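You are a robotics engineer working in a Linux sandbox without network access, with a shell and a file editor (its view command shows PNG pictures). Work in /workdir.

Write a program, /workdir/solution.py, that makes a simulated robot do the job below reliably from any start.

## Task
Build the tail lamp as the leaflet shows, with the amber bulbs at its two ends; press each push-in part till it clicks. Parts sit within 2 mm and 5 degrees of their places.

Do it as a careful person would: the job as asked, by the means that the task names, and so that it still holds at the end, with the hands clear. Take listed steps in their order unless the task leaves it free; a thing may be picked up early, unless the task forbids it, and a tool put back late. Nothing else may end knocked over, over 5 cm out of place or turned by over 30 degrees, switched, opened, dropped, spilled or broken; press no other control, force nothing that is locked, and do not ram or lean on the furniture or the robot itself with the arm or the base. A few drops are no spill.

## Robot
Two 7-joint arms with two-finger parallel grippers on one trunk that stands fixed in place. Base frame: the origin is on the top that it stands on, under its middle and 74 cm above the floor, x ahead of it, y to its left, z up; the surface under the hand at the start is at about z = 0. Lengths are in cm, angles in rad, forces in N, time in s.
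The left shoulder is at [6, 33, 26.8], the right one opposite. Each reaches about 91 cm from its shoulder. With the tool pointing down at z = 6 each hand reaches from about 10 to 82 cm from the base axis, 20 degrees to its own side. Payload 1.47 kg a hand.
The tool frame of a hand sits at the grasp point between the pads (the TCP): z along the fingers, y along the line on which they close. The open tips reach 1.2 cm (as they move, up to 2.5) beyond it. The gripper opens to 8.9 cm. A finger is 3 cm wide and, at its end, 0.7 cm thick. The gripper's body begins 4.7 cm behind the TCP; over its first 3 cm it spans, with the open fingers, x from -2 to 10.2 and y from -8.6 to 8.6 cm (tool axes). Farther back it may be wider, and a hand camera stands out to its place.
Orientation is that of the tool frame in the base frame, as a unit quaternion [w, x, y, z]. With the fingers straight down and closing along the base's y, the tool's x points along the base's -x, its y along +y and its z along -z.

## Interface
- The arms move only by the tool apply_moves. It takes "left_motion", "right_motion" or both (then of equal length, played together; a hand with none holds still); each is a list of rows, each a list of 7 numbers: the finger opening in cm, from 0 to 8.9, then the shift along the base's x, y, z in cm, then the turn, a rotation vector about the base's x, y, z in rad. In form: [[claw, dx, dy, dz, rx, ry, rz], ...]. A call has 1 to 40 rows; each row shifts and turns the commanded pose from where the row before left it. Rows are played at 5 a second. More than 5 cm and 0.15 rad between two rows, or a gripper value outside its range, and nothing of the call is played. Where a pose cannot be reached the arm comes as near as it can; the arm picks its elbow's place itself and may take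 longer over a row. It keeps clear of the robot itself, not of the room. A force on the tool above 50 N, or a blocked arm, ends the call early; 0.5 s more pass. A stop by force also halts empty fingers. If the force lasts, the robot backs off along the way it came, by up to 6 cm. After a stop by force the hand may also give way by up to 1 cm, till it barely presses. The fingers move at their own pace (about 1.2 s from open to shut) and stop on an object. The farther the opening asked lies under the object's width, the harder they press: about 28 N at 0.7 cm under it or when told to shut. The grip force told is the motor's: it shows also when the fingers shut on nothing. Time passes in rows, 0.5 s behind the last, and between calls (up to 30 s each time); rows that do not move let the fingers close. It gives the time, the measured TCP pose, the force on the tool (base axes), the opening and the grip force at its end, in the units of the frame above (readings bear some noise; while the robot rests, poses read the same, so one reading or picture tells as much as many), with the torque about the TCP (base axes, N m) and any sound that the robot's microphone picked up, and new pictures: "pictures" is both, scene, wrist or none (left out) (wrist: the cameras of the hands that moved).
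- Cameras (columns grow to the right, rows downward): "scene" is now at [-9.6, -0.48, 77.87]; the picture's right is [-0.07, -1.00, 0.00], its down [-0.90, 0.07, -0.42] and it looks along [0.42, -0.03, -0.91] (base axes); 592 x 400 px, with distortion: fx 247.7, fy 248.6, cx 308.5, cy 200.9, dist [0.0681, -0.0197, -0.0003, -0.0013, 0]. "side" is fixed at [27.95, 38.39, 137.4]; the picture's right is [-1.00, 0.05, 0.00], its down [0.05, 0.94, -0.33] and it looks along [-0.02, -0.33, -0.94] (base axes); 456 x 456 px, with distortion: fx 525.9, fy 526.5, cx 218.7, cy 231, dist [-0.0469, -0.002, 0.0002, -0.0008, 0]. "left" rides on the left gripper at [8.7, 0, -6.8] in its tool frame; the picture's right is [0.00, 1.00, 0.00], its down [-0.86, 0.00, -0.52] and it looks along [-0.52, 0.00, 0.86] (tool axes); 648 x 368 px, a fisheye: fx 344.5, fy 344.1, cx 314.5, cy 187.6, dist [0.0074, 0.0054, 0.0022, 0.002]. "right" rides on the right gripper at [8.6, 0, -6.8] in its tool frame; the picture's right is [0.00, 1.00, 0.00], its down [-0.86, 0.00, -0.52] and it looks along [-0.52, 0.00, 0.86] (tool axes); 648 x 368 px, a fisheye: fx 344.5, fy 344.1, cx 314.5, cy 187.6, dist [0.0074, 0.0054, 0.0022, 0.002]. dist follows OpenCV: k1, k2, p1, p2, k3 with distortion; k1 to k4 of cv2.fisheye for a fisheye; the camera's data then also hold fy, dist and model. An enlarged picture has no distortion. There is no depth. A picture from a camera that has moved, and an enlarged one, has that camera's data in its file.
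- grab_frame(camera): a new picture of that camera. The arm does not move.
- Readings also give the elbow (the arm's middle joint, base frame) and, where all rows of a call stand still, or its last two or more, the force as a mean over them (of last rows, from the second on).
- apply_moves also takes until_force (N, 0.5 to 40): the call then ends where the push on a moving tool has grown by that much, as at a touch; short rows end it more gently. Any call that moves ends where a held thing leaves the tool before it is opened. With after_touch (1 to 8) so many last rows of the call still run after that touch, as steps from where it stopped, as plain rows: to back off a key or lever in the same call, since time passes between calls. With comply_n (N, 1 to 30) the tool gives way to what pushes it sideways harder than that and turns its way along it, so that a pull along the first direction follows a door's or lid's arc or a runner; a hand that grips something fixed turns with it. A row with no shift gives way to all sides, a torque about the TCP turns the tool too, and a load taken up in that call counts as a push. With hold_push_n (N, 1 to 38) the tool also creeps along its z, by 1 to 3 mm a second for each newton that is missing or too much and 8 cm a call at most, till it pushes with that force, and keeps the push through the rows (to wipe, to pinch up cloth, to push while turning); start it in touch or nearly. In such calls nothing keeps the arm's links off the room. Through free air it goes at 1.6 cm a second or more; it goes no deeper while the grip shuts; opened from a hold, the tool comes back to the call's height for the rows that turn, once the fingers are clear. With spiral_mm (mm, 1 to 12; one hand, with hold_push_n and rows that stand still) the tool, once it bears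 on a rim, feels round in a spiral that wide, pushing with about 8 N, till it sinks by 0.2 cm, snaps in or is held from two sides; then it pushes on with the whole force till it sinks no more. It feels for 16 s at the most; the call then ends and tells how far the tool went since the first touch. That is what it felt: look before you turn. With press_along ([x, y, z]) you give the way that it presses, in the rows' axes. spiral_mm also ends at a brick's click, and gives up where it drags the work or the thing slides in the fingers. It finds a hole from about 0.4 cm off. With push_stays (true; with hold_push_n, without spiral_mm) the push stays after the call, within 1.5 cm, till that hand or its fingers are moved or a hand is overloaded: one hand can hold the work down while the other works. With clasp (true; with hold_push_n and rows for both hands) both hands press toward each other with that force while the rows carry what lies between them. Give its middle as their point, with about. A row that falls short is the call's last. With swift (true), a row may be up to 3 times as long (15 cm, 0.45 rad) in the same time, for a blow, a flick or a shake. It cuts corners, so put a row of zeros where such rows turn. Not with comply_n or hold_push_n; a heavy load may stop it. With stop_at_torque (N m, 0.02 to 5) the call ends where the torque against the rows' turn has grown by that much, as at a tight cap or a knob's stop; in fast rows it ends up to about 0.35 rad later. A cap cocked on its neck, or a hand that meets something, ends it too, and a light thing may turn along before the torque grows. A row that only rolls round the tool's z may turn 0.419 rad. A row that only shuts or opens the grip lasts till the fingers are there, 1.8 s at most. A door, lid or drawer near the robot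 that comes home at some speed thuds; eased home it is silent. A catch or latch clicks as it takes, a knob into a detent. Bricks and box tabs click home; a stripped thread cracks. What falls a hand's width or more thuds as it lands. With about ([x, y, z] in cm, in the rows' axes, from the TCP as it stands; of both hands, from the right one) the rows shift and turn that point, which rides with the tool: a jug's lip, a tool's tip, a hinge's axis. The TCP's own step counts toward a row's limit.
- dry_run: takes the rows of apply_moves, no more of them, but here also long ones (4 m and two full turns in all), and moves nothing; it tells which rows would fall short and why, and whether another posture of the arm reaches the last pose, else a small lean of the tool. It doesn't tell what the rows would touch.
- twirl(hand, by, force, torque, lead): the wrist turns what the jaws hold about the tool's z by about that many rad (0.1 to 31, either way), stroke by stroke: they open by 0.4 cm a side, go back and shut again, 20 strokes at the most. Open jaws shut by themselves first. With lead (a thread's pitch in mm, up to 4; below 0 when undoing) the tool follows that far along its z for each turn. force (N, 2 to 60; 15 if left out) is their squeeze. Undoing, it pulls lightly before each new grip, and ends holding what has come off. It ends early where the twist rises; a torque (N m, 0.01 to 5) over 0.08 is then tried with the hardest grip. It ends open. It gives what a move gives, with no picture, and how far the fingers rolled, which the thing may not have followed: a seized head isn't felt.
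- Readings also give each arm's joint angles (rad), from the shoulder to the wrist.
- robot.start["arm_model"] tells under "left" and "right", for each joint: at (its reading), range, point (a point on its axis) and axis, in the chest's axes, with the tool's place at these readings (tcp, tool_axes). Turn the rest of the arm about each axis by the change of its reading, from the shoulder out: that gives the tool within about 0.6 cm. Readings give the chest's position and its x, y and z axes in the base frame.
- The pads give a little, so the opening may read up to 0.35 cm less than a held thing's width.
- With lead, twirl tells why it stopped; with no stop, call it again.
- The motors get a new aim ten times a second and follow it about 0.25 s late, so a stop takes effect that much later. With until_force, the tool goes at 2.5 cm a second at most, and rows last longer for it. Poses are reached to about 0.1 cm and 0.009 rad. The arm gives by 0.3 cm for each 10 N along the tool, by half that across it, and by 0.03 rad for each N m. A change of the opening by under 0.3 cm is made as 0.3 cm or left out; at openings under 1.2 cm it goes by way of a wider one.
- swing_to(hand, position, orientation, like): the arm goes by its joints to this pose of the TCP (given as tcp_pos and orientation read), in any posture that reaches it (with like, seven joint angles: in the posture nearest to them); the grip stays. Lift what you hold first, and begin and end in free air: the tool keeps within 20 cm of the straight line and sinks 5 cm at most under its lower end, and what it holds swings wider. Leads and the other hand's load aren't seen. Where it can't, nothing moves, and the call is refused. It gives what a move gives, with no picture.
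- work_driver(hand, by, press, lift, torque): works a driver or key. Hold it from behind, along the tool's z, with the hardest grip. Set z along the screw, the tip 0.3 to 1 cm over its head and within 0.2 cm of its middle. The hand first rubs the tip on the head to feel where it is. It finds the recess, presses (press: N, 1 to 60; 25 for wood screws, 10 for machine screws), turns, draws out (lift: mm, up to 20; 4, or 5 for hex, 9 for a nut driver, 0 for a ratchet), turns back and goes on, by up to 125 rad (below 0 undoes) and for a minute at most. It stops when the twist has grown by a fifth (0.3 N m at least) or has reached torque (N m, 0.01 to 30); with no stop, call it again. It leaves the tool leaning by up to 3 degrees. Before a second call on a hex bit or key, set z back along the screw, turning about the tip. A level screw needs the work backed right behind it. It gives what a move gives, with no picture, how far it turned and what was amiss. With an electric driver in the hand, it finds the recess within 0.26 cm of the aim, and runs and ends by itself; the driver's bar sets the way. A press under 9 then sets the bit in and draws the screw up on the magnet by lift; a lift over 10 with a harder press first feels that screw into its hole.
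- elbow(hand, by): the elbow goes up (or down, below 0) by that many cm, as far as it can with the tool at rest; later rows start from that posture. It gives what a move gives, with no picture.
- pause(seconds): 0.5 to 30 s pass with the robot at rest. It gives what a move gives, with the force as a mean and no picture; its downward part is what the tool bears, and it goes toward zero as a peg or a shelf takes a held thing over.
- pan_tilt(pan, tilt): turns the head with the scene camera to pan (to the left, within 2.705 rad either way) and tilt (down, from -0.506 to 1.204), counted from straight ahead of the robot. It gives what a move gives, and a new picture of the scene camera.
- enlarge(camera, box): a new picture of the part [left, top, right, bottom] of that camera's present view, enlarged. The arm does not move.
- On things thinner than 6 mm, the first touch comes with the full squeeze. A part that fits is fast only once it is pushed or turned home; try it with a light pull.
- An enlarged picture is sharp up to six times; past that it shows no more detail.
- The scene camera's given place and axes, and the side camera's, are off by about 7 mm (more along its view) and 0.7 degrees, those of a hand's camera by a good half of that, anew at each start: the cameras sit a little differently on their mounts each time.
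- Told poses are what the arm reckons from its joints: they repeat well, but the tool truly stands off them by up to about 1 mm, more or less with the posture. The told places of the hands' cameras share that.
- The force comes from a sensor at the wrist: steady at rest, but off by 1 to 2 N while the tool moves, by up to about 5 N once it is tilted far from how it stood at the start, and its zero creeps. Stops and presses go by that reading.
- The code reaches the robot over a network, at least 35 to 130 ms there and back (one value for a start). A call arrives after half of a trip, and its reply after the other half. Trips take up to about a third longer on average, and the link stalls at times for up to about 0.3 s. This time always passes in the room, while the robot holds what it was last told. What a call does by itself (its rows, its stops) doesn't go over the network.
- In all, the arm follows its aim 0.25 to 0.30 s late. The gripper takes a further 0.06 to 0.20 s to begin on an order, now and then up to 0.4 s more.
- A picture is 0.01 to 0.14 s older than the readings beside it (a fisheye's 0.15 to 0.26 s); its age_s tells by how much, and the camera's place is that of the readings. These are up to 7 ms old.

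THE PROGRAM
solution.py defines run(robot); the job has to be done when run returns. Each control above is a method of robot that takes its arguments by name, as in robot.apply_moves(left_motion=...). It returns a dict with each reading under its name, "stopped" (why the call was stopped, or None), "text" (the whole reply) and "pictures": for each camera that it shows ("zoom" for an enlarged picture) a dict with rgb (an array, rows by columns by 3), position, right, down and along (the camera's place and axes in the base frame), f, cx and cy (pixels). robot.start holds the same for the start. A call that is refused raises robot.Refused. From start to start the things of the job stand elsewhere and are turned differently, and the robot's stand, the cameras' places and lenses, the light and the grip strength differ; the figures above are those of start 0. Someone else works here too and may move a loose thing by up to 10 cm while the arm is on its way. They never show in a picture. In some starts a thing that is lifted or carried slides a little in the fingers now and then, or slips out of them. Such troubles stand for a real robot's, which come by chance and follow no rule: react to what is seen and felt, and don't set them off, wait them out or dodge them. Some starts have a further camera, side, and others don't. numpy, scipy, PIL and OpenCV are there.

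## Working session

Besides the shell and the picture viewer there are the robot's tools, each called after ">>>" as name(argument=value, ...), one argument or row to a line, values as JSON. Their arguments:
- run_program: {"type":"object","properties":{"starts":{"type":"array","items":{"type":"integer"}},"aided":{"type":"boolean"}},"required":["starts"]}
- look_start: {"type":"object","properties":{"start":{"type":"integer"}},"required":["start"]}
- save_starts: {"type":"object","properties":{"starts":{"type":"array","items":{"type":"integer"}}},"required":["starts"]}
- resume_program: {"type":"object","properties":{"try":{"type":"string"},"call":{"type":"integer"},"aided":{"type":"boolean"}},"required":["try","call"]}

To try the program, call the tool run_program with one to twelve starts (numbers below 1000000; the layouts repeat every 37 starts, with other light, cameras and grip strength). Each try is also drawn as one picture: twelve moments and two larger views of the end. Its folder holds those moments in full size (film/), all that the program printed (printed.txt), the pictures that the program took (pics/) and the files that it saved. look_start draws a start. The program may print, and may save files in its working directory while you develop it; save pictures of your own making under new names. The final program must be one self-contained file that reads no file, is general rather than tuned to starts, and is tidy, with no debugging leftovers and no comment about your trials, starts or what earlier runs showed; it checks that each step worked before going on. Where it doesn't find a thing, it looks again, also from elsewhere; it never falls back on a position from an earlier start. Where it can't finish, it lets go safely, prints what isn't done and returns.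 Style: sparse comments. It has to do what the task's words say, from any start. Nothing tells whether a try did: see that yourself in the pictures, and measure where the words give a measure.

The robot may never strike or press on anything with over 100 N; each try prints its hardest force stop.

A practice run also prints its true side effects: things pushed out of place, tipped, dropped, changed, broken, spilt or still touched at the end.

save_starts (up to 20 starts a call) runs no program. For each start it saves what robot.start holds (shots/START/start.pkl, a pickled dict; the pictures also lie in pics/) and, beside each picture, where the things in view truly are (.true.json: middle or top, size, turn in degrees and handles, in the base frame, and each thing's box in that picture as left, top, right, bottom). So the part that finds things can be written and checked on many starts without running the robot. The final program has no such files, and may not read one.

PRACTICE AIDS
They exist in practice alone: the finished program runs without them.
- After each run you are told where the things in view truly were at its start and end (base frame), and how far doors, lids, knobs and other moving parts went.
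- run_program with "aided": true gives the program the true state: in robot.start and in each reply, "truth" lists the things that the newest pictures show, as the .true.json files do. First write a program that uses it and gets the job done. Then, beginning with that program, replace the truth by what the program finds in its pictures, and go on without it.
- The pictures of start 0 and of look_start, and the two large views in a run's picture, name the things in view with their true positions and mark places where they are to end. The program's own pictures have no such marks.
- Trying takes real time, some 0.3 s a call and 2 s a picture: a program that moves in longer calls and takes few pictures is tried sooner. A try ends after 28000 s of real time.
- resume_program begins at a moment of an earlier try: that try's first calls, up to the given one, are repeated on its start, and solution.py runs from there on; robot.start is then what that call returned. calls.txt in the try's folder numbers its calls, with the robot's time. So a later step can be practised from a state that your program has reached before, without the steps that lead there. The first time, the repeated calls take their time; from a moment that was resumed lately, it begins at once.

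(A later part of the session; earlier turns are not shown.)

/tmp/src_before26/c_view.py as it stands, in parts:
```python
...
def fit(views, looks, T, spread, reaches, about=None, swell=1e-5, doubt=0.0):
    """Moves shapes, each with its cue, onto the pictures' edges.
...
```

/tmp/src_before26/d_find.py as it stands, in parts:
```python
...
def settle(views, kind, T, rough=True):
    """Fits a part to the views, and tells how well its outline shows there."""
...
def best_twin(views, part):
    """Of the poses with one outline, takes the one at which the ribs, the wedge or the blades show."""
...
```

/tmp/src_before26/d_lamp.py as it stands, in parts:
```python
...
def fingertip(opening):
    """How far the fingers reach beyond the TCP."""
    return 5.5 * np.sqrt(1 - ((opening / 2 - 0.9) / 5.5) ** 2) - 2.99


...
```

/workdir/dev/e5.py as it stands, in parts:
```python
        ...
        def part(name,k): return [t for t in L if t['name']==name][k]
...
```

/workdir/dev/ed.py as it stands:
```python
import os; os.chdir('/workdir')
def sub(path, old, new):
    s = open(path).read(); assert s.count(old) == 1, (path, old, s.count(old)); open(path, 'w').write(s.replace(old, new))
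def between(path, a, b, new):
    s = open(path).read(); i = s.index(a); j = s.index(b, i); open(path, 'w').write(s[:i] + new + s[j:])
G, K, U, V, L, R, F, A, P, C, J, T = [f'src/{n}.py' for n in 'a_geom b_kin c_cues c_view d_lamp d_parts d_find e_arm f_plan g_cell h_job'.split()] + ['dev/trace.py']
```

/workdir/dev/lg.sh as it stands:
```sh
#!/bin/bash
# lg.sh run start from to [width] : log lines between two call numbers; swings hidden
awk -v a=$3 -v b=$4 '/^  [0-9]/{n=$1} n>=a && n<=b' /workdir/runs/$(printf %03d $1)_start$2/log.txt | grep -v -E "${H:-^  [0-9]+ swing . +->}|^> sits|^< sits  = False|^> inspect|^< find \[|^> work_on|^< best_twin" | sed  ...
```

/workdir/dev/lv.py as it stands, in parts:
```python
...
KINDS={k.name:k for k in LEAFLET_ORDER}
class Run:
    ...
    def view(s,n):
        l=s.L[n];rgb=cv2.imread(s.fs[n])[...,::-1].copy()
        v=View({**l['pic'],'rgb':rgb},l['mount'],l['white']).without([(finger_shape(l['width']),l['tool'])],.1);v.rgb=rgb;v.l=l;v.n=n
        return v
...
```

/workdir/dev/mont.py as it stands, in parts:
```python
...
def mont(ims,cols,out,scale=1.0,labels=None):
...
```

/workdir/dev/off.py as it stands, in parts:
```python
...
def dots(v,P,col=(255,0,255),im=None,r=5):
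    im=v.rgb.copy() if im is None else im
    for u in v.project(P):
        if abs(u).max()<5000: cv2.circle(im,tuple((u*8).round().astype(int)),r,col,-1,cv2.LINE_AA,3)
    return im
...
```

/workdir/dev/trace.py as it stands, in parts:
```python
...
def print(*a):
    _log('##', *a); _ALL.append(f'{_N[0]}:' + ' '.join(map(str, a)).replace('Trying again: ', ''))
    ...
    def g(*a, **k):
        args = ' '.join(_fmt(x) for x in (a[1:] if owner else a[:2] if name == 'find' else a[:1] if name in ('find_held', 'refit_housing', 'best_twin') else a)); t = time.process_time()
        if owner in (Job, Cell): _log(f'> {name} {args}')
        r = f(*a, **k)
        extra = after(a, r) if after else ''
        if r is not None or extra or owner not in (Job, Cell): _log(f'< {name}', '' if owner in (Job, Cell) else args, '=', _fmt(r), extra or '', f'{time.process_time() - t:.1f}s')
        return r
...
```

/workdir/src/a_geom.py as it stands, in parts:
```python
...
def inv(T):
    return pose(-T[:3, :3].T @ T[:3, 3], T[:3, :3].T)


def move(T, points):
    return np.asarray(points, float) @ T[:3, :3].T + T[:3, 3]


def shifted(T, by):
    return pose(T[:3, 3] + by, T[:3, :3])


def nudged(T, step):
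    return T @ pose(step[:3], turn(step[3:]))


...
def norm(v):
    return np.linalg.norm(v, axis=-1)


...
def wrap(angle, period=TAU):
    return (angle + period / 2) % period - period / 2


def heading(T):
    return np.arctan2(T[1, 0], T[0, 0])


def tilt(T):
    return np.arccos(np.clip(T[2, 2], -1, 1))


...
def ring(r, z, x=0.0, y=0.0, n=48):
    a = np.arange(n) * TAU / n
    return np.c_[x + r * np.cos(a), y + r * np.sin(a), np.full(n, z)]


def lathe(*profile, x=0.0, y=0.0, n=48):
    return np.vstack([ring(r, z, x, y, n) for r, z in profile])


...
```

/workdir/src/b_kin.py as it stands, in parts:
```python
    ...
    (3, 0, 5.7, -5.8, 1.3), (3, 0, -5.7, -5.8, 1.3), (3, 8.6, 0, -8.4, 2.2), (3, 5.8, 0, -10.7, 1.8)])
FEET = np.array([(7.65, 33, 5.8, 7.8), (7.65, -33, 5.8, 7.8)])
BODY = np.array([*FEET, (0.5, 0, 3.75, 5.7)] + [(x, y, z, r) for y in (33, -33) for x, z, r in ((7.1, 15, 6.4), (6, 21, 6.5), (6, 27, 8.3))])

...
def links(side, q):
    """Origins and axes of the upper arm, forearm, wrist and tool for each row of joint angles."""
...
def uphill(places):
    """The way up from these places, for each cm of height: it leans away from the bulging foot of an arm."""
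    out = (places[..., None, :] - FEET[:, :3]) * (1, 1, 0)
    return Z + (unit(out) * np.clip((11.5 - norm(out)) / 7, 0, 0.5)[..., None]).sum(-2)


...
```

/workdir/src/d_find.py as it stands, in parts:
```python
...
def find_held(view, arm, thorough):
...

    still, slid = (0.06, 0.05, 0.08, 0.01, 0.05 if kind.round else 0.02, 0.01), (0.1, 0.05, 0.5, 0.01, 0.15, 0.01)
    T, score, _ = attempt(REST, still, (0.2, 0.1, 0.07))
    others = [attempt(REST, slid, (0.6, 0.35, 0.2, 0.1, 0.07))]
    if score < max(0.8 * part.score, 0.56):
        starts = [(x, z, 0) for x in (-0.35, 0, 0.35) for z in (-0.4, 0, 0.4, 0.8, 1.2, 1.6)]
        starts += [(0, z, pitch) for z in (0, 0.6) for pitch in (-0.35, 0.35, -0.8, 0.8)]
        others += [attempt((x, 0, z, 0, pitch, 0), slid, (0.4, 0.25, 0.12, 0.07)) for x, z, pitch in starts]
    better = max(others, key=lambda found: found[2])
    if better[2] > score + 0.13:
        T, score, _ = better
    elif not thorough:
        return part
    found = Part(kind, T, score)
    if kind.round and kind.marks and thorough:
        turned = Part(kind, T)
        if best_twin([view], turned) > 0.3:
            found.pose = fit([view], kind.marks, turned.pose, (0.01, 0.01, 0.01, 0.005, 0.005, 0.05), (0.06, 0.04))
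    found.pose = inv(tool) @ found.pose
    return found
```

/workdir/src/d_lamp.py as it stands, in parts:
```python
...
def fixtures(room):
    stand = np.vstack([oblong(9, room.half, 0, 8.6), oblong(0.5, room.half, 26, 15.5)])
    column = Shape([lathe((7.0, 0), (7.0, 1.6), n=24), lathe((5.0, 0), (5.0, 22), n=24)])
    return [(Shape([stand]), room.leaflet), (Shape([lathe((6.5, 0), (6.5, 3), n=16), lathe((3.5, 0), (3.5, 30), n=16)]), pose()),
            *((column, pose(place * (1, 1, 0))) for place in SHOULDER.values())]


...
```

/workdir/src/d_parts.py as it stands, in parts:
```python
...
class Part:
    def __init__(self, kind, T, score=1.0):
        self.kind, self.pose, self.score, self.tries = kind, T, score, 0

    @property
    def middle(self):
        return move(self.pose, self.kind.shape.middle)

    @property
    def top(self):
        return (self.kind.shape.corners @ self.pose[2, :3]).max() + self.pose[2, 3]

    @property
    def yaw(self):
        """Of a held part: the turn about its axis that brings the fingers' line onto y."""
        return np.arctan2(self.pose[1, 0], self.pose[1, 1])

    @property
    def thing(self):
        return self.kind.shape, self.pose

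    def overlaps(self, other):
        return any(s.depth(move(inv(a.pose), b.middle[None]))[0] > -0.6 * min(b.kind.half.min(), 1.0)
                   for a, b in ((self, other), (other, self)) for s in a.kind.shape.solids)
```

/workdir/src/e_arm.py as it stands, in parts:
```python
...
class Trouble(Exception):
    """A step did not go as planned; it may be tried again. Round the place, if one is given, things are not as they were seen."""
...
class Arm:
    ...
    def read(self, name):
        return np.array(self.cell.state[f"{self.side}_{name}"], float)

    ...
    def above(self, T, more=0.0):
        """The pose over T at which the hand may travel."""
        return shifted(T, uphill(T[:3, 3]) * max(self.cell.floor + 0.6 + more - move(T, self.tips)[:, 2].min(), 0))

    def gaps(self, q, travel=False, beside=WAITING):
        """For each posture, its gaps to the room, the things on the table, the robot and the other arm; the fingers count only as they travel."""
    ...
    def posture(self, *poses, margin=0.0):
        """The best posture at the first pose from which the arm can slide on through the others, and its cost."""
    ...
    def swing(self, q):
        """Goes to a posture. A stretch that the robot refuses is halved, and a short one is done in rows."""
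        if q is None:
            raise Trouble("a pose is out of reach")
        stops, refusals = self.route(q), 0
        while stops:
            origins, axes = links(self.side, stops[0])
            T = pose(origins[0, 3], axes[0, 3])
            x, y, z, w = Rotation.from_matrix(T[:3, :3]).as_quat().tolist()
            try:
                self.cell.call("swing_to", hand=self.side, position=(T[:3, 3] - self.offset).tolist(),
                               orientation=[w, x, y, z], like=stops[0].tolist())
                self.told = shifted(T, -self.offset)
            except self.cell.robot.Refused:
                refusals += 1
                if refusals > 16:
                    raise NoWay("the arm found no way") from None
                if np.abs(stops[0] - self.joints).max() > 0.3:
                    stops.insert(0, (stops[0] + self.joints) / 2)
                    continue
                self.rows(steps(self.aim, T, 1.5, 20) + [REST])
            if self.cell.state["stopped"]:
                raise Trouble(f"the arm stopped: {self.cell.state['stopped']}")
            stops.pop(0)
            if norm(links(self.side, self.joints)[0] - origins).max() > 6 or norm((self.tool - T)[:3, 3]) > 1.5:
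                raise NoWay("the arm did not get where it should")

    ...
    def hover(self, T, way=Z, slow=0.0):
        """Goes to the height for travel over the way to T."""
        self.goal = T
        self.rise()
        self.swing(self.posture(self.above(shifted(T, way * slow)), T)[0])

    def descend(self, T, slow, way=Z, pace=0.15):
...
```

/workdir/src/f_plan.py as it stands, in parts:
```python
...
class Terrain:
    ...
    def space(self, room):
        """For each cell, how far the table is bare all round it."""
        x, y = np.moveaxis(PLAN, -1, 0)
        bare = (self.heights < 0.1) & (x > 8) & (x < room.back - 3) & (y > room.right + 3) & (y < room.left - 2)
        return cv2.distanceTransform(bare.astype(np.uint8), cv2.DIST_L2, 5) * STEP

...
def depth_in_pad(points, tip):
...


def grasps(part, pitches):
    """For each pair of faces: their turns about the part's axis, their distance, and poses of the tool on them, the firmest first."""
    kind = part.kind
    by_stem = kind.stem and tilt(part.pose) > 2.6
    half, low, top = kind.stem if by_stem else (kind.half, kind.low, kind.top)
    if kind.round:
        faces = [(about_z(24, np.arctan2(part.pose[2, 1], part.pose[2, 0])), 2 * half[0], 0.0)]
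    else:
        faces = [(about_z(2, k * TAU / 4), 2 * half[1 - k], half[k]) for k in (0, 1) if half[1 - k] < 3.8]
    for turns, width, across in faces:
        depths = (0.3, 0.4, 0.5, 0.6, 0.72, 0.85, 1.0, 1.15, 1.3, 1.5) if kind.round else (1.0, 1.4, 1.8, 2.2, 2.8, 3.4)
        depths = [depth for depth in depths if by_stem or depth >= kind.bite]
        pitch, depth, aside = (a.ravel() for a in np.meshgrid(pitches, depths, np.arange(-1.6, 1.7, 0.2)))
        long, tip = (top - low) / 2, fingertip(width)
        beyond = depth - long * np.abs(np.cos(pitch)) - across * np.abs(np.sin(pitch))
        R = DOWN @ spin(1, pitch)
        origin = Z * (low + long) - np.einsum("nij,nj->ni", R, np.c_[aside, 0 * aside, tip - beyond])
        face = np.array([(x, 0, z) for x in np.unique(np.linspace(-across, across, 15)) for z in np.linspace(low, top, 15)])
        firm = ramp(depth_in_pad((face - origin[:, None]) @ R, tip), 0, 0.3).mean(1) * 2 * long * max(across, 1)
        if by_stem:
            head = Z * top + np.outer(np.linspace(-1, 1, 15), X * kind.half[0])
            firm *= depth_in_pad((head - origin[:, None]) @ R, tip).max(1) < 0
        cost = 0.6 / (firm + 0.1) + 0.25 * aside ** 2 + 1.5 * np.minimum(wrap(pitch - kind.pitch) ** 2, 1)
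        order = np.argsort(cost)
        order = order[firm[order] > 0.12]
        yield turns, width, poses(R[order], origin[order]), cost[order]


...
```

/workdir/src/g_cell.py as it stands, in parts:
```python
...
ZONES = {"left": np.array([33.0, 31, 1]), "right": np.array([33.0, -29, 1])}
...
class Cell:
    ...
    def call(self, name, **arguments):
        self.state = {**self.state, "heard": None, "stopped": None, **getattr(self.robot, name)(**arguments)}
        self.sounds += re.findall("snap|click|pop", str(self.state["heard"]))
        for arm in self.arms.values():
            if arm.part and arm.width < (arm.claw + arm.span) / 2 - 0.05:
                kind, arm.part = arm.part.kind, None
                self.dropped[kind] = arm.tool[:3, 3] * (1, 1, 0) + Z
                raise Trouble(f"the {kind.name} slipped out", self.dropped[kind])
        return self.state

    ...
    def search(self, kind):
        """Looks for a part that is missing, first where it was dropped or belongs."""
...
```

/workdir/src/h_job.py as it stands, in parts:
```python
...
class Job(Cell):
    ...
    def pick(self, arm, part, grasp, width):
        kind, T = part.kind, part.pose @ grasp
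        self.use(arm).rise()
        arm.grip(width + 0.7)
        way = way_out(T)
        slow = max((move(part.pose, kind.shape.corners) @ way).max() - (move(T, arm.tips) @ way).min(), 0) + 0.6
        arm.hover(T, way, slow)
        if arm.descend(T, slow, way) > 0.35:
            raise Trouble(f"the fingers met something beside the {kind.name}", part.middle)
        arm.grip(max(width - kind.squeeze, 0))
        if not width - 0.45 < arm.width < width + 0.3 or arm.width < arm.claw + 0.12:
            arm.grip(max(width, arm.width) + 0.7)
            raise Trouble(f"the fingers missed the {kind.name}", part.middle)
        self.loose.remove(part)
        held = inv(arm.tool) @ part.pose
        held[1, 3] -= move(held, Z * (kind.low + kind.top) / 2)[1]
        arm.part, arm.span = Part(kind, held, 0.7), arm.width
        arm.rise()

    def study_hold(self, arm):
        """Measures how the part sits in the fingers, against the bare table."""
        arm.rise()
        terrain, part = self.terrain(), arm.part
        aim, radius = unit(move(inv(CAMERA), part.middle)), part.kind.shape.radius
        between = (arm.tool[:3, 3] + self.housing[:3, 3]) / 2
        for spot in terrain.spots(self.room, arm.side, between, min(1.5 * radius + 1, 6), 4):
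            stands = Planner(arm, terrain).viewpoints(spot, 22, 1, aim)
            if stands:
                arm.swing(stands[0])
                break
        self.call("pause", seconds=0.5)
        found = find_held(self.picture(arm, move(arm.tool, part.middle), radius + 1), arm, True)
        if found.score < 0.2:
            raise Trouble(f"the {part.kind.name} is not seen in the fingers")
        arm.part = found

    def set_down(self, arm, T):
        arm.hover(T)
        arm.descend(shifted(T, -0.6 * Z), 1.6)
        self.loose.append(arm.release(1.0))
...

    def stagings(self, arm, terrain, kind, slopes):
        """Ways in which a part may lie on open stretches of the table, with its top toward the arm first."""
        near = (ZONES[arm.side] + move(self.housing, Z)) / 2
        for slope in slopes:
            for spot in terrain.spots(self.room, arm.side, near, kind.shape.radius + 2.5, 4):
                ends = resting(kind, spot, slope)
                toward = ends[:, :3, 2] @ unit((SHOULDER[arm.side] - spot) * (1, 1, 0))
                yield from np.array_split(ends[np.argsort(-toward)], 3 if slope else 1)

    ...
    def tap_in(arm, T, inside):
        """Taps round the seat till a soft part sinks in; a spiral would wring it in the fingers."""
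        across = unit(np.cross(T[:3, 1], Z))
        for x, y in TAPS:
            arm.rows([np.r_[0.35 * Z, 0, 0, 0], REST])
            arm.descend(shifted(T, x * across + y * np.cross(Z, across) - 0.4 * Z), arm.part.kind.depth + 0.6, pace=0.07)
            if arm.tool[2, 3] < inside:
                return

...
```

```bash
cd /workdir; sed -n 636,668p runs/026_start91/log.txt | grep -v swing | cut -c1-230 | head -22; python dev/lv.py 26 91:109,110,111,113,118,119 c=3 s=0.7
```

```text
< find [V105 V106 V107] round reflector = [<round reflector [ 38.53 -33.13   1.25] t55 y-1 s0.57>] 0.60/0.73 0.5s
< inspect  = [right [V105 V106 V107]] <round reflector [ 38.53 -33.13   1.25] t55 y-1 s0.47> 0.9s
> sits <round reflector [ 38.53 -33.13   1.25] t55 y-1 s0.47> {[ 5.8 -5.3  1.8] t0 y0} [V105 V106 V107]
< sits  = False  0.0s
< direct <round reflector [ 38.53 -33.13   1.25] t55 y-1 s0.47> {[29.75 12.74  1.8 ] t0 y175} = [3.27 {[0.15 0.6  3.68] t140 y76} 3.18 {[29.75 12.74  2.05] t0 y9}] pitch 40 tip [-0.23 -0.93  1.79] pick tilt 15 1.0s
> pick right <round reflector [ 38.53 -33.13   1.25] t55 y-1 s0.47> {[0.15 0.6  3.68] t140 y76} 3.18
  505 apply r [0. 0. 0.]  -> [ 38.5  -35.18  12.19] t0 F[-0.7  0.2  0.2] w3.83 g0   
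  507 apply r [ 0.    0.   -8.16] until_force=3.5 -> [ 38.25 -34.99   3.21] t15 F[-0.7  0.1  0.1] w3.83 g0   
  508 apply r [0. 0. 0.]  -> [ 38.24 -35.     3.2 ] t15 F[-0.7  0.   0.2] w3.16 g27   
  509 apply r [0.   0.   9.42]  -> [ 38.26 -34.93  12.63] t15 F[-0.7  0.1 -0.1] w3.16 g28   
< find_held V108 = <round reflector [ 1.32 -0.    2.36] t140 y79 s0.55> moved [-0.01 -0.   -0.01] [-0. -0.  0.] 2.6s
> insert right {[ 5.8 -5.3  1.8] t0 y0}
> line_up right {[ 5.8 -5.3  1.8] t0 y0} 0
< find_held V109 = <round reflector [ 1.3  -0.01  3.39] t141 y79 s0.60> moved [-0.02 -0.01  1.04] [ 0.   -0.01 -0.  ] 1.4s
< find_held V110 = <round reflector [ 1.39 -0.01  3.46] t136 y80 s0.70> moved [ 0.07 -0.01  1.1 ] [-0.    0.07  0.  ] 2.7s
  519 apply r [0. 0. 1.]  -> [20.82  2.34 14.4 ] t0 F[-0.9  0.2  0. ] w3.13 g27   
< find_held V111 = <round reflector [ 1.39 -0.01  3.46] t136 y80 s0.70> moved [0. 0. 0.] [0. 0. 0.] 0.1s
< refit_housing [V111] = [{[34.95  6.96  0.  ] t0 y174} 0.68] moved [-0.04  0.07  0.  ] -0.008 0.1s
< line_up  = [{[29.49 14.21  6.22] t136 y99} True]  5.0s
  523 apply r [-0.02  0.08 -7.4 ] until_force=3.5 -> [29.46 14.22  7.06] t44 F[-1.   0.3  0.7] w3.13 g27  STOP  touch 
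  524 apply r [0. 0. 0.] hold_push_n=8 spiral_mm=3 -> [29.63 13.94  7.01] t44 F[2.  0.4 9.4] w3.13 g28   [0.15, -0.28, -0.02]
  525 apply r [0.   0.   6.46]  -> [29.33 13.98 13.23] t44 F[-1.   0.5  0. ] w3.13 g28   
```

View /workdir/pics/m.png

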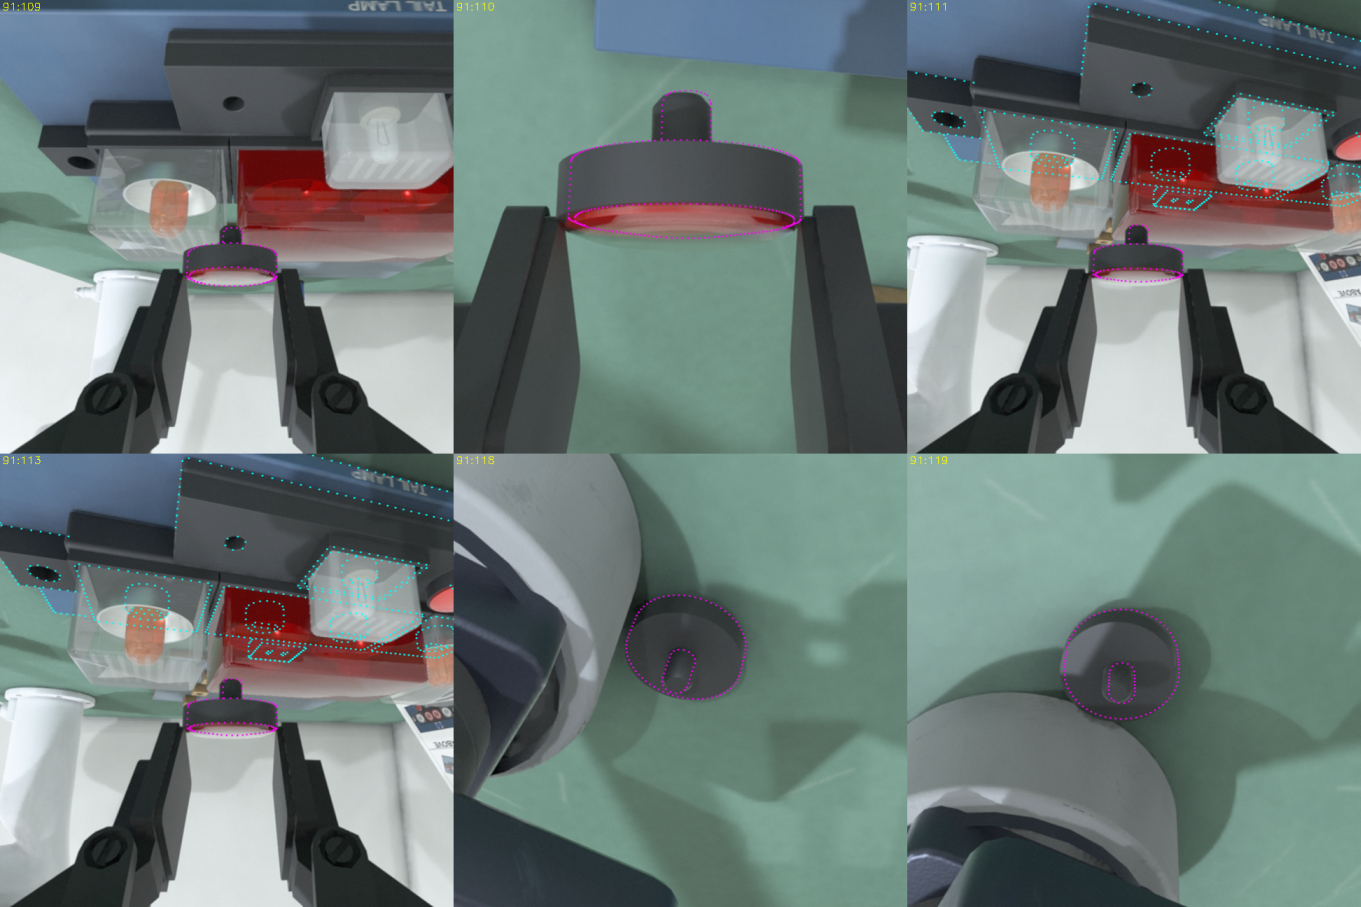

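```bash
cd /workdir; cat > /tmp/tr.py <<'E'
exec(open('/workdir/dev/lv.py').read().split("if __name__")[0])
ims=[]
for s,ns in ((91,(118,119,120,115)),):
    R=Run(26,s)
    for n in ns:
        v=R.view(n); im=v.rgb.copy()
        for r,z,c in ((5.2,0,(255,0,0)),(5.2,1.5,(0,0,255)),(5.2,3,(255,255,0)),(3,10,(255,0,255))): im=dots(v,ring(r,z,n=120),c,im,6)
        ims.append(cv2.resize(im,(600,600)))
mont(ims,4,'/workdir/pics/m.png',.75,['']*4)
E
python /tmp/tr.py
```

```text
(no output)
```

View /workdir/pics/m.png

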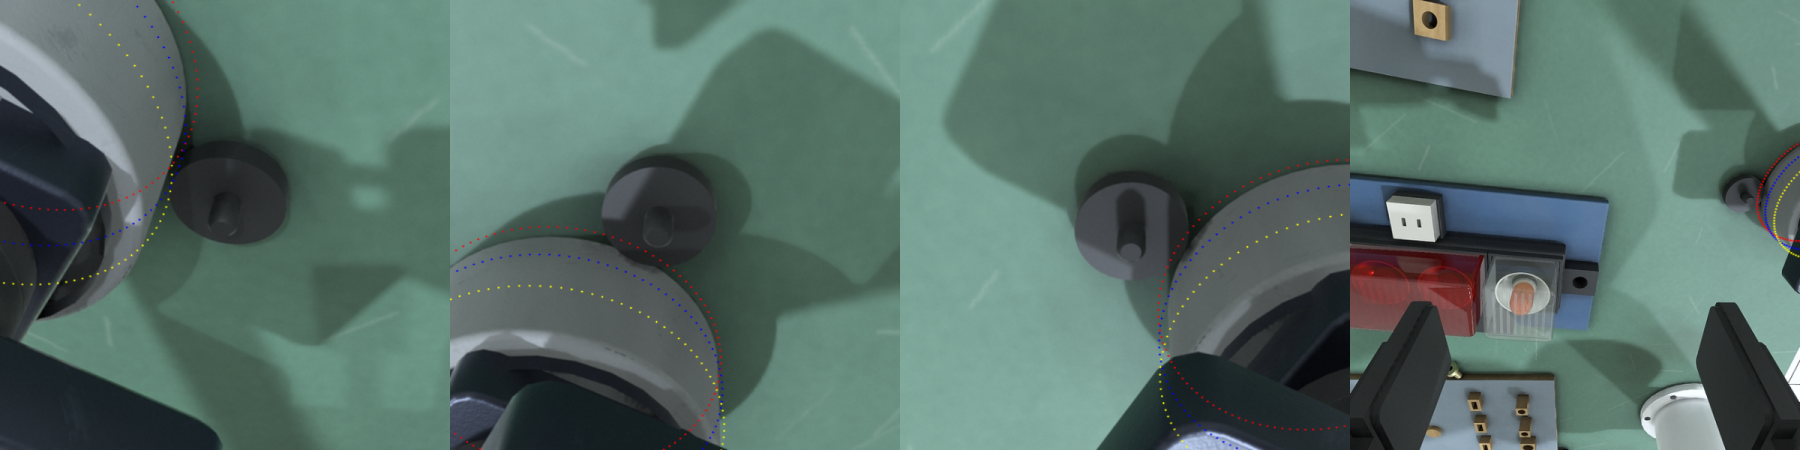

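```bash
cd /workdir; f(){ echo "=== $1"; grep -B$3 -m1 "$2" runs/026_start$1/log.txt | grep -v -E "^< direct.*None|^< work_on|> sits|< sits|best_twin|^< find \[" | tr -s ' ' | cut -c1-175; }; f 81 "reflector cannot be" 9; f 81 "collar cannot be" 9; f 93 "grommet cannot" 8; f 84 "missed the amber" 8; f 84 "out of reach" 7; f 84 "did not get" 5; f 87 "met something on" 6; f 87 "missed the grommet" 7; f 92 "missed the clear" 9
```

```text
=== 81
 516 apply r [0. 0. 0.] -> [ 24.78 -15.6 12.27] t0 F[ 0. 0.6 -0.3] w3.93 g0 
 517 swing r -> [ 22.97 -12.69 11.72] t10 F[ 0.3 -0.2 0. ] w3.93 g0 
 518 apply r [ 0.11 -0.32 -8.28] until_force=3.5 -> [ 23.07 -12.96 3.42] t10 F[-0.3 0.1 0.2] w3.93 g0 
 519 apply r [0. 0. 0.] -> [ 23.06 -12.96 3.41] t10 F[-0.4 0.2 0.2] w3.15 g27 
 520 apply r [0. 0. 9.55] -> [ 23.09 -12.98 12.93] t10 F[-0.4 0.6 -0.3] w3.15 g27 
 521 swing r -> [31.6 -8.17 13.48] t0 F[-0.1 0.1 -0.1] w3.15 g27 
< find_held V109 = <round reflector [0.79 0. 2.21] t149 y26 s0.60> moved [-0.01 0. -0.41] [-0. 0.02 0. ] 2.7s
> insert right {[ 5.8 -5.3 1.8] t0 y0}
> line_up right {[ 5.8 -5.3 1.8] t0 y0} 0
## Trying again: the round reflector cannot be fitted as it is held.
=== 81
 703 swing r -> [33.67 14.63 11.53] t46 F[ 0.2 -0.3 0.4] w2.29 g0 
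 704 apply r [ 0. -0. -8.49] until_force=3.5 -> [33.64 14.61 3.11] t46 F[ 0.3 -0.4 0.6] w2.29 g0 
 705 apply r [0. 0. 0.] -> [33.64 14.61 3.11] t46 F[ 0.3 -0.3 0.8] w1.55 g20 
 706 apply r [0. 0. 9.37] -> [33.66 14.57 12.43] t46 F[ 0. -0.8 0.6] w1.55 g19 
 707 swing r -> [35.4 12.41 17.74] t20 F[ 0.1 0.1 -0.3] w1.55 g20 
 708 swing r -> [36.77 4.02 13.68] t0 F[ 0. 0.3 -0.1] w1.55 g20 
< find_held V136 = <steel collar [-0.44 0.06 2.58] t150 y-64 s0.67> moved [-0. 0.06 -0.48] [-0. 0. 0.] 2.1s
> insert right {[14.3 0. 1.6] t0 y0}
> line_up right {[14.3 0. 1.6] t0 y0} 0
## Trying again: the steel collar cannot be fitted as it is held.
=== 93
 579 apply l [-0.36 -0.04 -8.02] until_force=3.5 -> [18.51 35.26 3.61] t29 F[0.7 1.2 1.1] w2.88 g0 
 580 apply l [0. 0. 0.] -> [18.51 35.26 3.62] t29 F[0.8 1.3 1.3] w1.88 g5 
 581 apply l [0.48 0.1 8.75] -> [18.99 35.28 12.34] t29 F[0.8 1.2 1. ] w1.88 g6 
 582 swing l -> [23.54 36.83 17.57] t23 F[1.1 1.2 0.8] w1.88 g6 
 583 swing l -> [20.69 9.39 13.31] t0 F[1.1 1.2 0.6] w1.88 g6 
< find_held V125 = <grommet [-0.91 0.01 2.61] t150 y142 s0.79> moved [-0.03 0.01 -0.05] [0. 0. 0.] 0.1s
> insert left {[-14.3 0. 1.45] t0 y0}
> line_up left {[-14.3 0. 1.45] t0 y0} 0
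## Trying again: the grommet cannot be fitted as it is held.
=== 84
< direct <amber bulb [32.7 43.65 1.9 ] t0 y151 s1.00> {[20.17 -5.28 2.9 ] t0 y-177} = [1.10 {[-0. -0. 4.61] t180 y-150} 1.96 {[20.17 -5.28 2.7 ] t0 y3}] pitch -0 tip [-0. -0. 
> pick left <amber bulb [24.84 9.67 0.95] t88 y68 s0.45> {[-2.48 0.04 2.87] t120 y-1} 1.96
 235 apply l [0. 0. 0.] -> [24.72 11.86 12.03] t0 F[-0.4 -0.4 0.1] w2.68 g0 
 236 swing l -> [23.47 9.1 11.52] t31 F[-1.2 0.2 -0.8] w2.68 g0 
 237 apply l [ 0.28 0.46 -8.13] until_force=3.5 -> [23.75 9.53 3.39] t31 F[-0.9 0.1 -0.7] w2.68 g0 
 238 apply l [0. 0. 0.] -> [23.75 9.53 3.39] t31 F[-0.9 0. -0.8] w1.16 g0 
 239 apply l [0. 0. 0.] -> [23.75 9.53 3.39] t31 F[-0.9 0. -1. ] w2.68 g0 
## Trying again: the fingers missed the amber bulb.
=== 84
> restage left <small bulb [24.14 9.83 0.59] t88 y109 s1.00> {[ 0. -5.3 2.9] t0 y0}
< direct <small bulb [31.2 9.3 1.25] t0 y145 s1.00> {[29.18 0.32 2.9 ] t0 y-177} = [1.03 {[-0. 0. 3.66] t180 y180} 1.12 {[29.18 0.32 2.7 ] t0 y-177}] pitch -0 tip [-0. 0. 1.16
< direct <small bulb [38.25 9.3 1.25] t0 y-155 s1.00> {[29.18 0.32 2.9 ] t0 y-177} = [0.90 {[-0. 0. 3.66] t180 y180} 1.12 {[29.18 0.32 2.7 ] t0 y-177}] pitch -0 tip [-0. 0. 1.
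< direct <small bulb [24.15 9.3 1.25] t0 y175 s1.00> {[29.18 0.32 2.9 ] t0 y-177} = [1.05 {[-0. 0. 3.66] t180 y180} 1.12 {[29.18 0.32 2.7 ] t0 y-177}] pitch -0 tip [-0. 0. 1.1
> pick left <small bulb [24.14 9.83 0.59] t88 y109 s1.00> {[-2.04 -0.18 3.02] t150 y-175} 1.12
 401 apply l [0. 0. 0.] -> [22.63 8.36 11.22] t0 F[ 0. -0.4 -0.1] w1.81 g0 
## Trying again: a pose is out of reach.
=== 84
 682 swing l -> [20.55 30.72 12.7 ] t37 F[ 0.5 -0.5 1. ] w2.93 g0 
 683 apply l [-0.85 0.27 -0.52] -> [19.79 30.92 12.25] t39 F[-0.1 -0.4 1.1] w2.93 g0 
 684 swing_to REFUSED it found no way there; nothing moved
 684 swing l -> [19.79 30.92 12.25] t39 F[-0.1 -0.4 1.1] w2.93 g0 
 685 apply l [-0.83 0.14 -0.63] -> [18.92 31.06 11.57] t42 F[0.3 0. 0.9] w2.93 g0 
## Trying again: the arm did not get where it should.
=== 87
 588 apply l [0. 0. 0.35] -> [32.52 21.68 6.43] t30 F[-0.3 2.8 -1.4] w2.20 g12 
 589 apply l [ 0.02 0.12 -1.82] until_force=3.5 -> [32.6 21.79 5.94] t30 F[-0.1 1. 0.9] w2.20 g11 STOP touch 
 590 apply l [0. 0. 0.35] -> [32.6 21.71 6.32] t30 F[ 0.1 0.2 -0.1] w2.20 g11 
 591 apply l [-0.27 -0.13 -1.62] until_force=3.5 -> [32.33 21.7 6.29] t30 F[-0.3 1. 0.5] w2.20 g11 STOP touch 
 592 apply l [0. 0. 0.35] -> [32.23 21.67 6.56] t30 F[-0.8 2.9 -1.6] w2.20 g11 
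 593 apply l [ 0. 0.12 -1.97] until_force=3.5 -> [32.32 21.65 6.61] t30 F[-0.1 1.2 0.3] w2.20 g11 STOP touch 
## Trying again: the hand met something on its way down.
=== 87
 624 apply r [0. 0. 0.] -> [ 26.12 -32.98 54.27] t0 F[-0.9 0.2 0.5] w2.89 g0 
 625 swing r -> [ 44.4 -20.9 47.07] t1 F[-0.3 -0.1 0.5] w2.89 g0 
 626 swing r -> [52.25 -0.61 32.01] t2 F[-0.7 -0.2 0.1] w2.89 g0 
 627 swing r -> [46.04 19.17 11.26] t2 F[-0.7 0.5 0.5] w2.89 g0 
 628 apply r [-0. 0. -7.84] until_force=3.5 -> [46.04 19.1 3.42] t2 F[-0.6 -0.2 1. ] w2.89 g0 
 629 apply r [0. 0. 0.] -> [46.05 19.1 3.44] t2 F[-0.5 -0.2 1. ] w1.86 g4 
 630 apply r [0. 0. 0.] -> [46.05 19.1 3.43] t2 F[-0.9 -0.4 0.8] w2.89 g0 
## Trying again: the fingers missed the grommet.
=== 92
< direct <clear bulb [35.28 41.57 2.84] t0 y160 s0.54> {[35.7 -0.63 2.9 ] t0 y-87} = [1.01 {[ 0. -0. 4.61] t180 y-74} 1.96 {[35.7 -0.63 2.7 ] t0 y-87}] pitch -0 tip [ 0. -0. 2
> pick left <clear bulb [35.28 41.57 2.84] t0 y160 s0.54> {[ 0. -0. 4.61] t180 y-74} 1.96
 278 apply l [0. 0. 0.] -> [34.09 39.64 14. ] t0 F[ 0.3 0.5 -0.1] w2.62 g0 
 279 swing l -> [35.26 41.6 10.48] t1 F[ 0.3 0.5 -0.2] w2.62 g0 
 280 apply l [-0.01 0. -4.97] until_force=3.5 -> [35.33 41.62 5.54] t1 F[0.2 0.4 0. ] w2.62 g0 
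 281 apply l [0. 0. 0.] -> [35.32 41.62 5.54] t0 F[ 0.4 0.4 -0.1] w1.15 g0 
 282 apply l [0. 0. 0.] -> [35.32 41.62 5.54] t0 F[0.4 0.5 0. ] w2.62 g0 
## Trying again: the fingers missed the clear bulb.
```

```bash
cd /workdir; python - <<'E'
import re,glob
for f in sorted(glob.glob('runs/026_start*/log.txt')):
    L=open(f).read().split('\n'); out=[]
    for i,l in enumerate(L):
        if re.match(r'> pick \w+ <grommet',l):
            t=re.search(r'\] t(\d+)',l)[1]; seg=[]
            for k in L[i+1:]:
                if k.startswith('> work_on'): break
                seg.append(k)
            a=next((n for n,k in enumerate(seg) if 'until_force' in k),None)
            if a is None: continue
            w=re.search(r't(\d+) F.* w([\d.]+) g(\d+)',seg[a+1]); taps=sum('0.35]' in k for k in seg); ins=[n for n,k in enumerate(seg) if k.startswith('< line_up')]
            w2=ins and re.search(r' t(\d+) F.* w([\d.]+) g(\d+)',seg[ins[0]+1])
            out.append(f"t{t}/{w[1]} w{w[2]} g{w[3]}"+(f" >t{w2[1]} w{w2[2]} g{w2[3]} taps{taps}" if w2 else ''))
    print(f[14:16],' | '.join(out))
E
sh dev/lg.sh 26 87 570 590 150 | head -30
```

```text
74 t1/31 w1.96 g8 | t3/12 w1.88 g6 >t11 w2.04 g10 taps0 | t1/1 w1.88 g6 >t1 w2.04 g10 taps5
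75 t0/30 w1.96 g4 | t180/20 w1.08 g7 | t179/20 w1.16 g8 | t1/1 w2.00 g5 >t1 w2.20 g10 taps0 | t67/7 w1.92 g4 | t1/1 w2.00 g5 >t2 w2.16 g11 taps5
81 t1/1 w1.89 g5 >t2 w2.04 g10 taps0 | t1/21 w1.95 g8 >t21 w2.21 g16 taps0
82 t2/22 w1.95 g6 >t20 w1.95 g6 taps8 | t2/31 w1.92 g4 >t31 w2.04 g12 taps0
84 t177/57 w1.20 g10 | t90/9 w1.88 g4 | t1/21 w1.92 g6 | t66/57 w1.96 g8 >t9 w1.96 g8 taps7 | t2/2 w1.88 g6 >t0 w2.03 g10 taps0
87 t2/22 w2.01 g7 >t21 w2.20 g12 taps0 | t2/30 w2.01 g6 >t30 w2.20 g11 taps6 | t2/2 w1.86 g4 | t4/4 w2.01 g5 >t2 w2.17 g11 taps0
88 t1/21 w2.00 g6 >t20 w2.16 g10 taps0 | t1/31 w2.00 g7 >t30 w2.20 g11 taps24
89 t4/31 w1.95 g7 >t31 w2.15 g12 taps0 | t1/21 w1.88 g5 >t19 w2.05 g10 taps0
90 t176/18 w1.12 g8 | t1/21 w1.93 g3 >t20 w2.03 g7 taps0 | t92/2 w1.93 g4 | t66/47 w1.99 g5 | t3/9 w1.93 g4 >t8 w2.03 g7 taps0
91 t1/1 w1.91 g6 >t0 w2.03 g12 taps0 | t2/11 w1.91 g5 >t9 w2.03 g11 taps1
92 t2/22 w1.89 g4 >t20 w1.89 g4 taps1 | t2/22 w1.93 g4 >t20 w2.03 g10 taps0
93 t2/29 w1.88 g5 | t1/1 w1.96 g8 >t1 w2.12 g12 taps1 | t0/10 w1.88 g5 >t11 w2.04 g8 taps0
 572 l [0.01 -0.05 -8.11]  -> [16.8 42.27 3.54] t30 F[0.1 0 0.3] w2.85 g0 
 573 l [0 0 0] -> [16.8 42.27 3.54] t30 F[-0.1 0.2 0.5] w2.01 g6 
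 574 l [0 0 8.75] -> [16.81 42.26 12.27] t30 F[-0.1 0.3 0.7] w2.01 g6 
< find_held V116 = <grommet [-1.43 0.01 2.27] t150 y-170 s0.78> moved [-0.02 0.01 -0.05] [0 0 0]
> insert left {[14.3 0 1.45] t0 y0}
> line_up left {[14.3 0 1.45] t0 y0} 0
< find_held V117 = <grommet [-1.43 0.01 2.27] t150 y-170 s0.78> moved [0 0 0] [0 0 0]
< refit_housing [V117] = [{[32.5 7.34 0.02] t0 y90} 0.93] moved [-0.11 -0.07 0.02] -0.000
< line_up = [{[32.47 21.74 5.08] t150 y90} False]
 581 l [-0.09 -0.09 -7.73]  -> [32.53 21.75 5.96] t30 F[-0.6 1.3 0.6] w2.20 g11 STOP touch 
 582 l [0 0 0.35] -> [32.44 21.7 6.36] t30 F[-0.4 0.2 0.3] w2.20 g12 
 583 l [-0.06 -0.17 -1.64]  -> [32.43 21.7 6.28] t30 F[-0.1 1.4 0.5] w2.20 g11 STOP touch 
 584 l [0 0 0.35] -> [32.41 21.67 6.55] t30 F[0.2 3.1 -1.1] w2.20 g10 
 585 l [0.04 0.2 -1.96]  -> [32.52 21.81 5.94] t30 F[0.2 1.5 1.1] w2.20 g11 STOP touch 
 586 l [0 0 0.35] -> [32.49 21.8 6.26] t30 F[0.2 0.5 0 ] w2.20 g11 
 587 l [0.09 -0.15 -1.62]  -> [32.59 21.7 6.14] t30 F[0.2 0.9 -0.1] w2.20 g11 STOP touch 
 588 l [0 0 0.35] -> [32.52 21.68 6.43] t30 F[-0.3 2.8 -1.4] w2.20 g12 
 589 l [0.02 0.12 -1.82]  -> [32.6 21.79 5.94] t30 F[-0.1 1 0.9] w2.20 g11 STOP touch 
 590 l [0 0 0.35] -> [32.6 21.71 6.32] t30 F[0.1 0.2 -0.1] w2.20 g11 
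```

```bash
cd /workdir; cat > /tmp/ed7.py <<'E'
exec(open('/workdir/dev/ed.py').read())
between(F, "    better = max(others", "@@@END" if False else "    found.pose = inv(tool) @ found.pose", '''    better = max(others, key=lambda found: found[2])
    slipped = better[2] > score + 0.13
    found = Part(kind, *better[:2]) if slipped else Part(kind, T, score)
    if kind.round and kind.marks:
        turned = Part(kind, found.pose)
        if not thorough or best_twin([view], turned) > 0.3:
            T = fit([view], kind.marks, turned.pose, (0.04, 0.04, 0.04, 0.01, 0.01, 0.1), (0.08, 0.05, 0.03))
            twist = heading(inv(found.pose) @ T)
            found.pose, slipped = nudged(found.pose, np.r_[0, 0, 0, Z * twist]), slipped or abs(twist) > 0.04
    if not thorough and not slipped:
        return part
''')
sub(L, "lathe((6.5, 0), (6.5, 3), n=16)", "lathe((5.2, 0), (5.2, 5.5), n=24)")
sub(K, "FEET = np.array([(7.65, 33, 5.8, 7.8), (7.65, -33, 5.8, 7.8)])\nBODY = np.array([*FEET, (0.5, 0, 3.75, 5.7)] + [(x, y, z, r) for y in (33, -33) for x, z, r in ((7.1, 15, 6.4), (6, 21, 6.5), (6, 27, 8.3))])",
 "FEET = np.array([(7.65, 33, 5.8, 7.8), (7.65, -33, 5.8, 7.8), (0.5, 0, 3.75, 5.7)])\nBODY = np.vstack([FEET, [(x, y, z, r) for y in (33, -33) for x, z, r in ((7.1, 15, 6.4), (6, 21, 6.5), (6, 27, 8.3))]])")
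sub(K, "np.clip((11.5 - norm(out)) / 7, 0, 0.5)", "np.clip((FEET[:, 3] + 3.7 - norm(out)) / 7, 0, 0.5)")
sub(K, "the bulging foot of an arm.", "the robot's bulging feet.")
sub(P, "(self.heights < 0.1) & (x > 8) &", "(self.heights < 0.1) & (x > 1) &")
sub(A, '''        self.swing(self.posture(self.above(shifted(T, way * slow)), T)[0])
''', '''        choices = (self.posture(self.above(shifted(T, way * slow), more), T)[0] for more in (0, 1.5, 3))
        self.swing(next((q for q in choices if q is not None), None))
''')
sub(A, '''            if norm(links(self.side, self.joints)[0] - origins).max() > 6 or norm((self.tool - T)[:3, 3]) > 1.5:
''', '''            astray = norm(links(self.side, self.joints)[0] - origins).max() > 6 and (stops or self.gaps(self.joints).min() < 0)
            if astray or norm((self.tool - T)[:3, 3]) > 1.5:
''')
sub(A, '''    @property
    def tool(self):
''', '''    @property
    def squeezing(self):
        return self.read("grip_force") > 1.2

    @property
    def tool(self):
''')
sub(C, "if arm.part and arm.width < (arm.claw + arm.span) / 2 - 0.05:", "if arm.part and (arm.width < (arm.claw + arm.span) / 2 - 0.05 or not arm.squeezing):")
sub(J, "or arm.width < arm.claw + 0.12:", "or not arm.squeezing:")
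sub(J, '''        arm.part = found

''', '''        arm.part = found
        if hold_depth(found, arm.span) < 0.05:
            raise Trouble(f"the {part.kind.name} has slid to the fingertips")

''')
sub(P, '''def grasps(part, pitches):
''', '''def hold_depth(part, opening):
    """How far the pads reach over the part that they hold."""
    kind = part.kind
    half = np.zeros(2) if kind.round else kind.half
    body = np.array(list(product(*np.linspace(np.r_[-half, kind.low], np.r_[half, kind.top], 9).T)))
    return depth_in_pad(move(part.pose, body), fingertip(opening)).max()


def grasps(part, pitches):
''')
sub(J, '''    def stagings(self, arm, terrain, kind, slopes):
        """Ways in which a part may lie on open stretches of the table, with its top toward the arm first."""
        near = (ZONES[arm.side] + move(self.housing, Z)) / 2
''', '''    def stagings(self, arm, terrain, kind, slopes):
        """Ways in which a part may lie on open stretches of the table, with its top toward the arm first."""
        near = arm.tool[:3, 3] if arm.part else (ZONES[arm.side] + move(self.housing, Z)) / 2
''')
sub(J, "            if arm.tool[2, 3] < inside:\n                firm", "            if arm.tool[2, 3] < inside and norm((arm.tool - T)[:2, 3]) < 0.45:\n                firm")
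E
python /tmp/ed7.py; python - <<'E'
import re,glob,numpy as np,collections
D=collections.defaultdict(list); G=[]
for f in sorted(glob.glob('/workdir/runs/02[2346]_start*/log.txt')):
    L=open(f).read().split('\n'); held=False
    for i,l in enumerate(L):
        m=re.match(r'< find_held V(\d+) = <([a-z ]+) \[',l)
        if m: kind=m[2]
        m=re.match(r'< line_up += \[\{\[(.*?)\] t(\d+)',l)
        if not m: continue
        T=np.array(m[1].split(),float); d=None; ok=False
        for k in L[i+1:i+70]:
            if k.startswith('< insert'): ok=True
            if k[:1] in '<>#': break
            p=re.search(r'-> \[(.*?)\] t',k)
            if p and ('until_force' in k or 'spiral' in k): d=np.array(p[1].split(),float)-T; G.append(int(re.search(r' g(\d+)',k)[1]))
        if ok and d is not None: D[kind].append(np.hypot(*d[:2]))
for k,v in D.items(): print(k,len(v),np.sort(v)[-4:].round(2))
print(sorted(G)[:10])
E
cat > /tmp/yw3.py <<'E'
exec(open('/workdir/dev/lv.py').read().split("if __name__")[0]); import re
out=[];n=0
for f in sorted(glob.glob('/workdir/runs/026_start*/log.txt')):
    s=int(re.search(r'start(\d+)',f)[1]); R=Run(26,s)
    for m in re.finditer(r'< inspect  = \[\w+ \[([V\d ]+)\]\] <(\w+ bulb)',open(f).read()):
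        vs=[R.view(int(x[1:])) for x in m[1].split()]; k=KINDS[m[2]]; T=vs[0].l['fits'][0][1]
        st=[Part(k,T)]+[settle(vs,k,T@fl) for fl in k.flips]; sc=[best_twin(vs,x) for x in st]; d=np.degrees(wrap(heading(inv(T)@st[0].pose),np.pi)); n+=1
        if sc[0]-sc[1]<.15 or abs(d)>6: out.append(f'{s} {m[1][:4]} {m[2][:5]} t{np.degrees(tilt(T)):.0f} {sc[0]:.2f}/{sc[1]:.2f} d{d:.0f}')
print(n,'\n'.join(out))
E
OMP_NUM_THREADS=1 python /tmp/yw3.py
```

```text
reflector cup 176 [0.21 0.25 0.3  0.31]
amber bulb 87 [0.17 0.18 0.19 0.21]
clear bulb 87 [0.17 0.24 0.25 0.39]
small bulb 42 [0.1  0.11 0.13 0.61]
indicator lens 88 [0.14 0.16 0.19 0.19]
red lens 44 [0.18 0.5  0.55 1.37]
round reflector 86 [0.21 0.21 0.22 0.23]
grommet 81 [0.28 0.41 0.49 0.89]
steel collar 86 [0.23 0.27 0.34 0.41]
relay 40 [0.4  0.41 0.41 0.43]
small lens 43 [0.19 0.21 0.22 0.28]
[3, 4, 4, 5, 5, 6, 6, 6, 6, 6]
81 84 V57  amber t88 0.63/0.51 d-5
84 V64  amber t86 0.55/0.52 d30
84 V85  small t92 0.91/0.40 d10
84 V91  small t89 0.88/0.34 d-10
84 V94  small t4 0.82/0.39 d10
87 V50  amber t1 0.78/0.65 d5
87 V70  small t1 0.88/0.42 d10
88 V55  amber t88 0.60/0.49 d-0
90 V58  amber t88 0.68/0.61 d-5
93 V75  small t74 0.58/0.44 d0
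```

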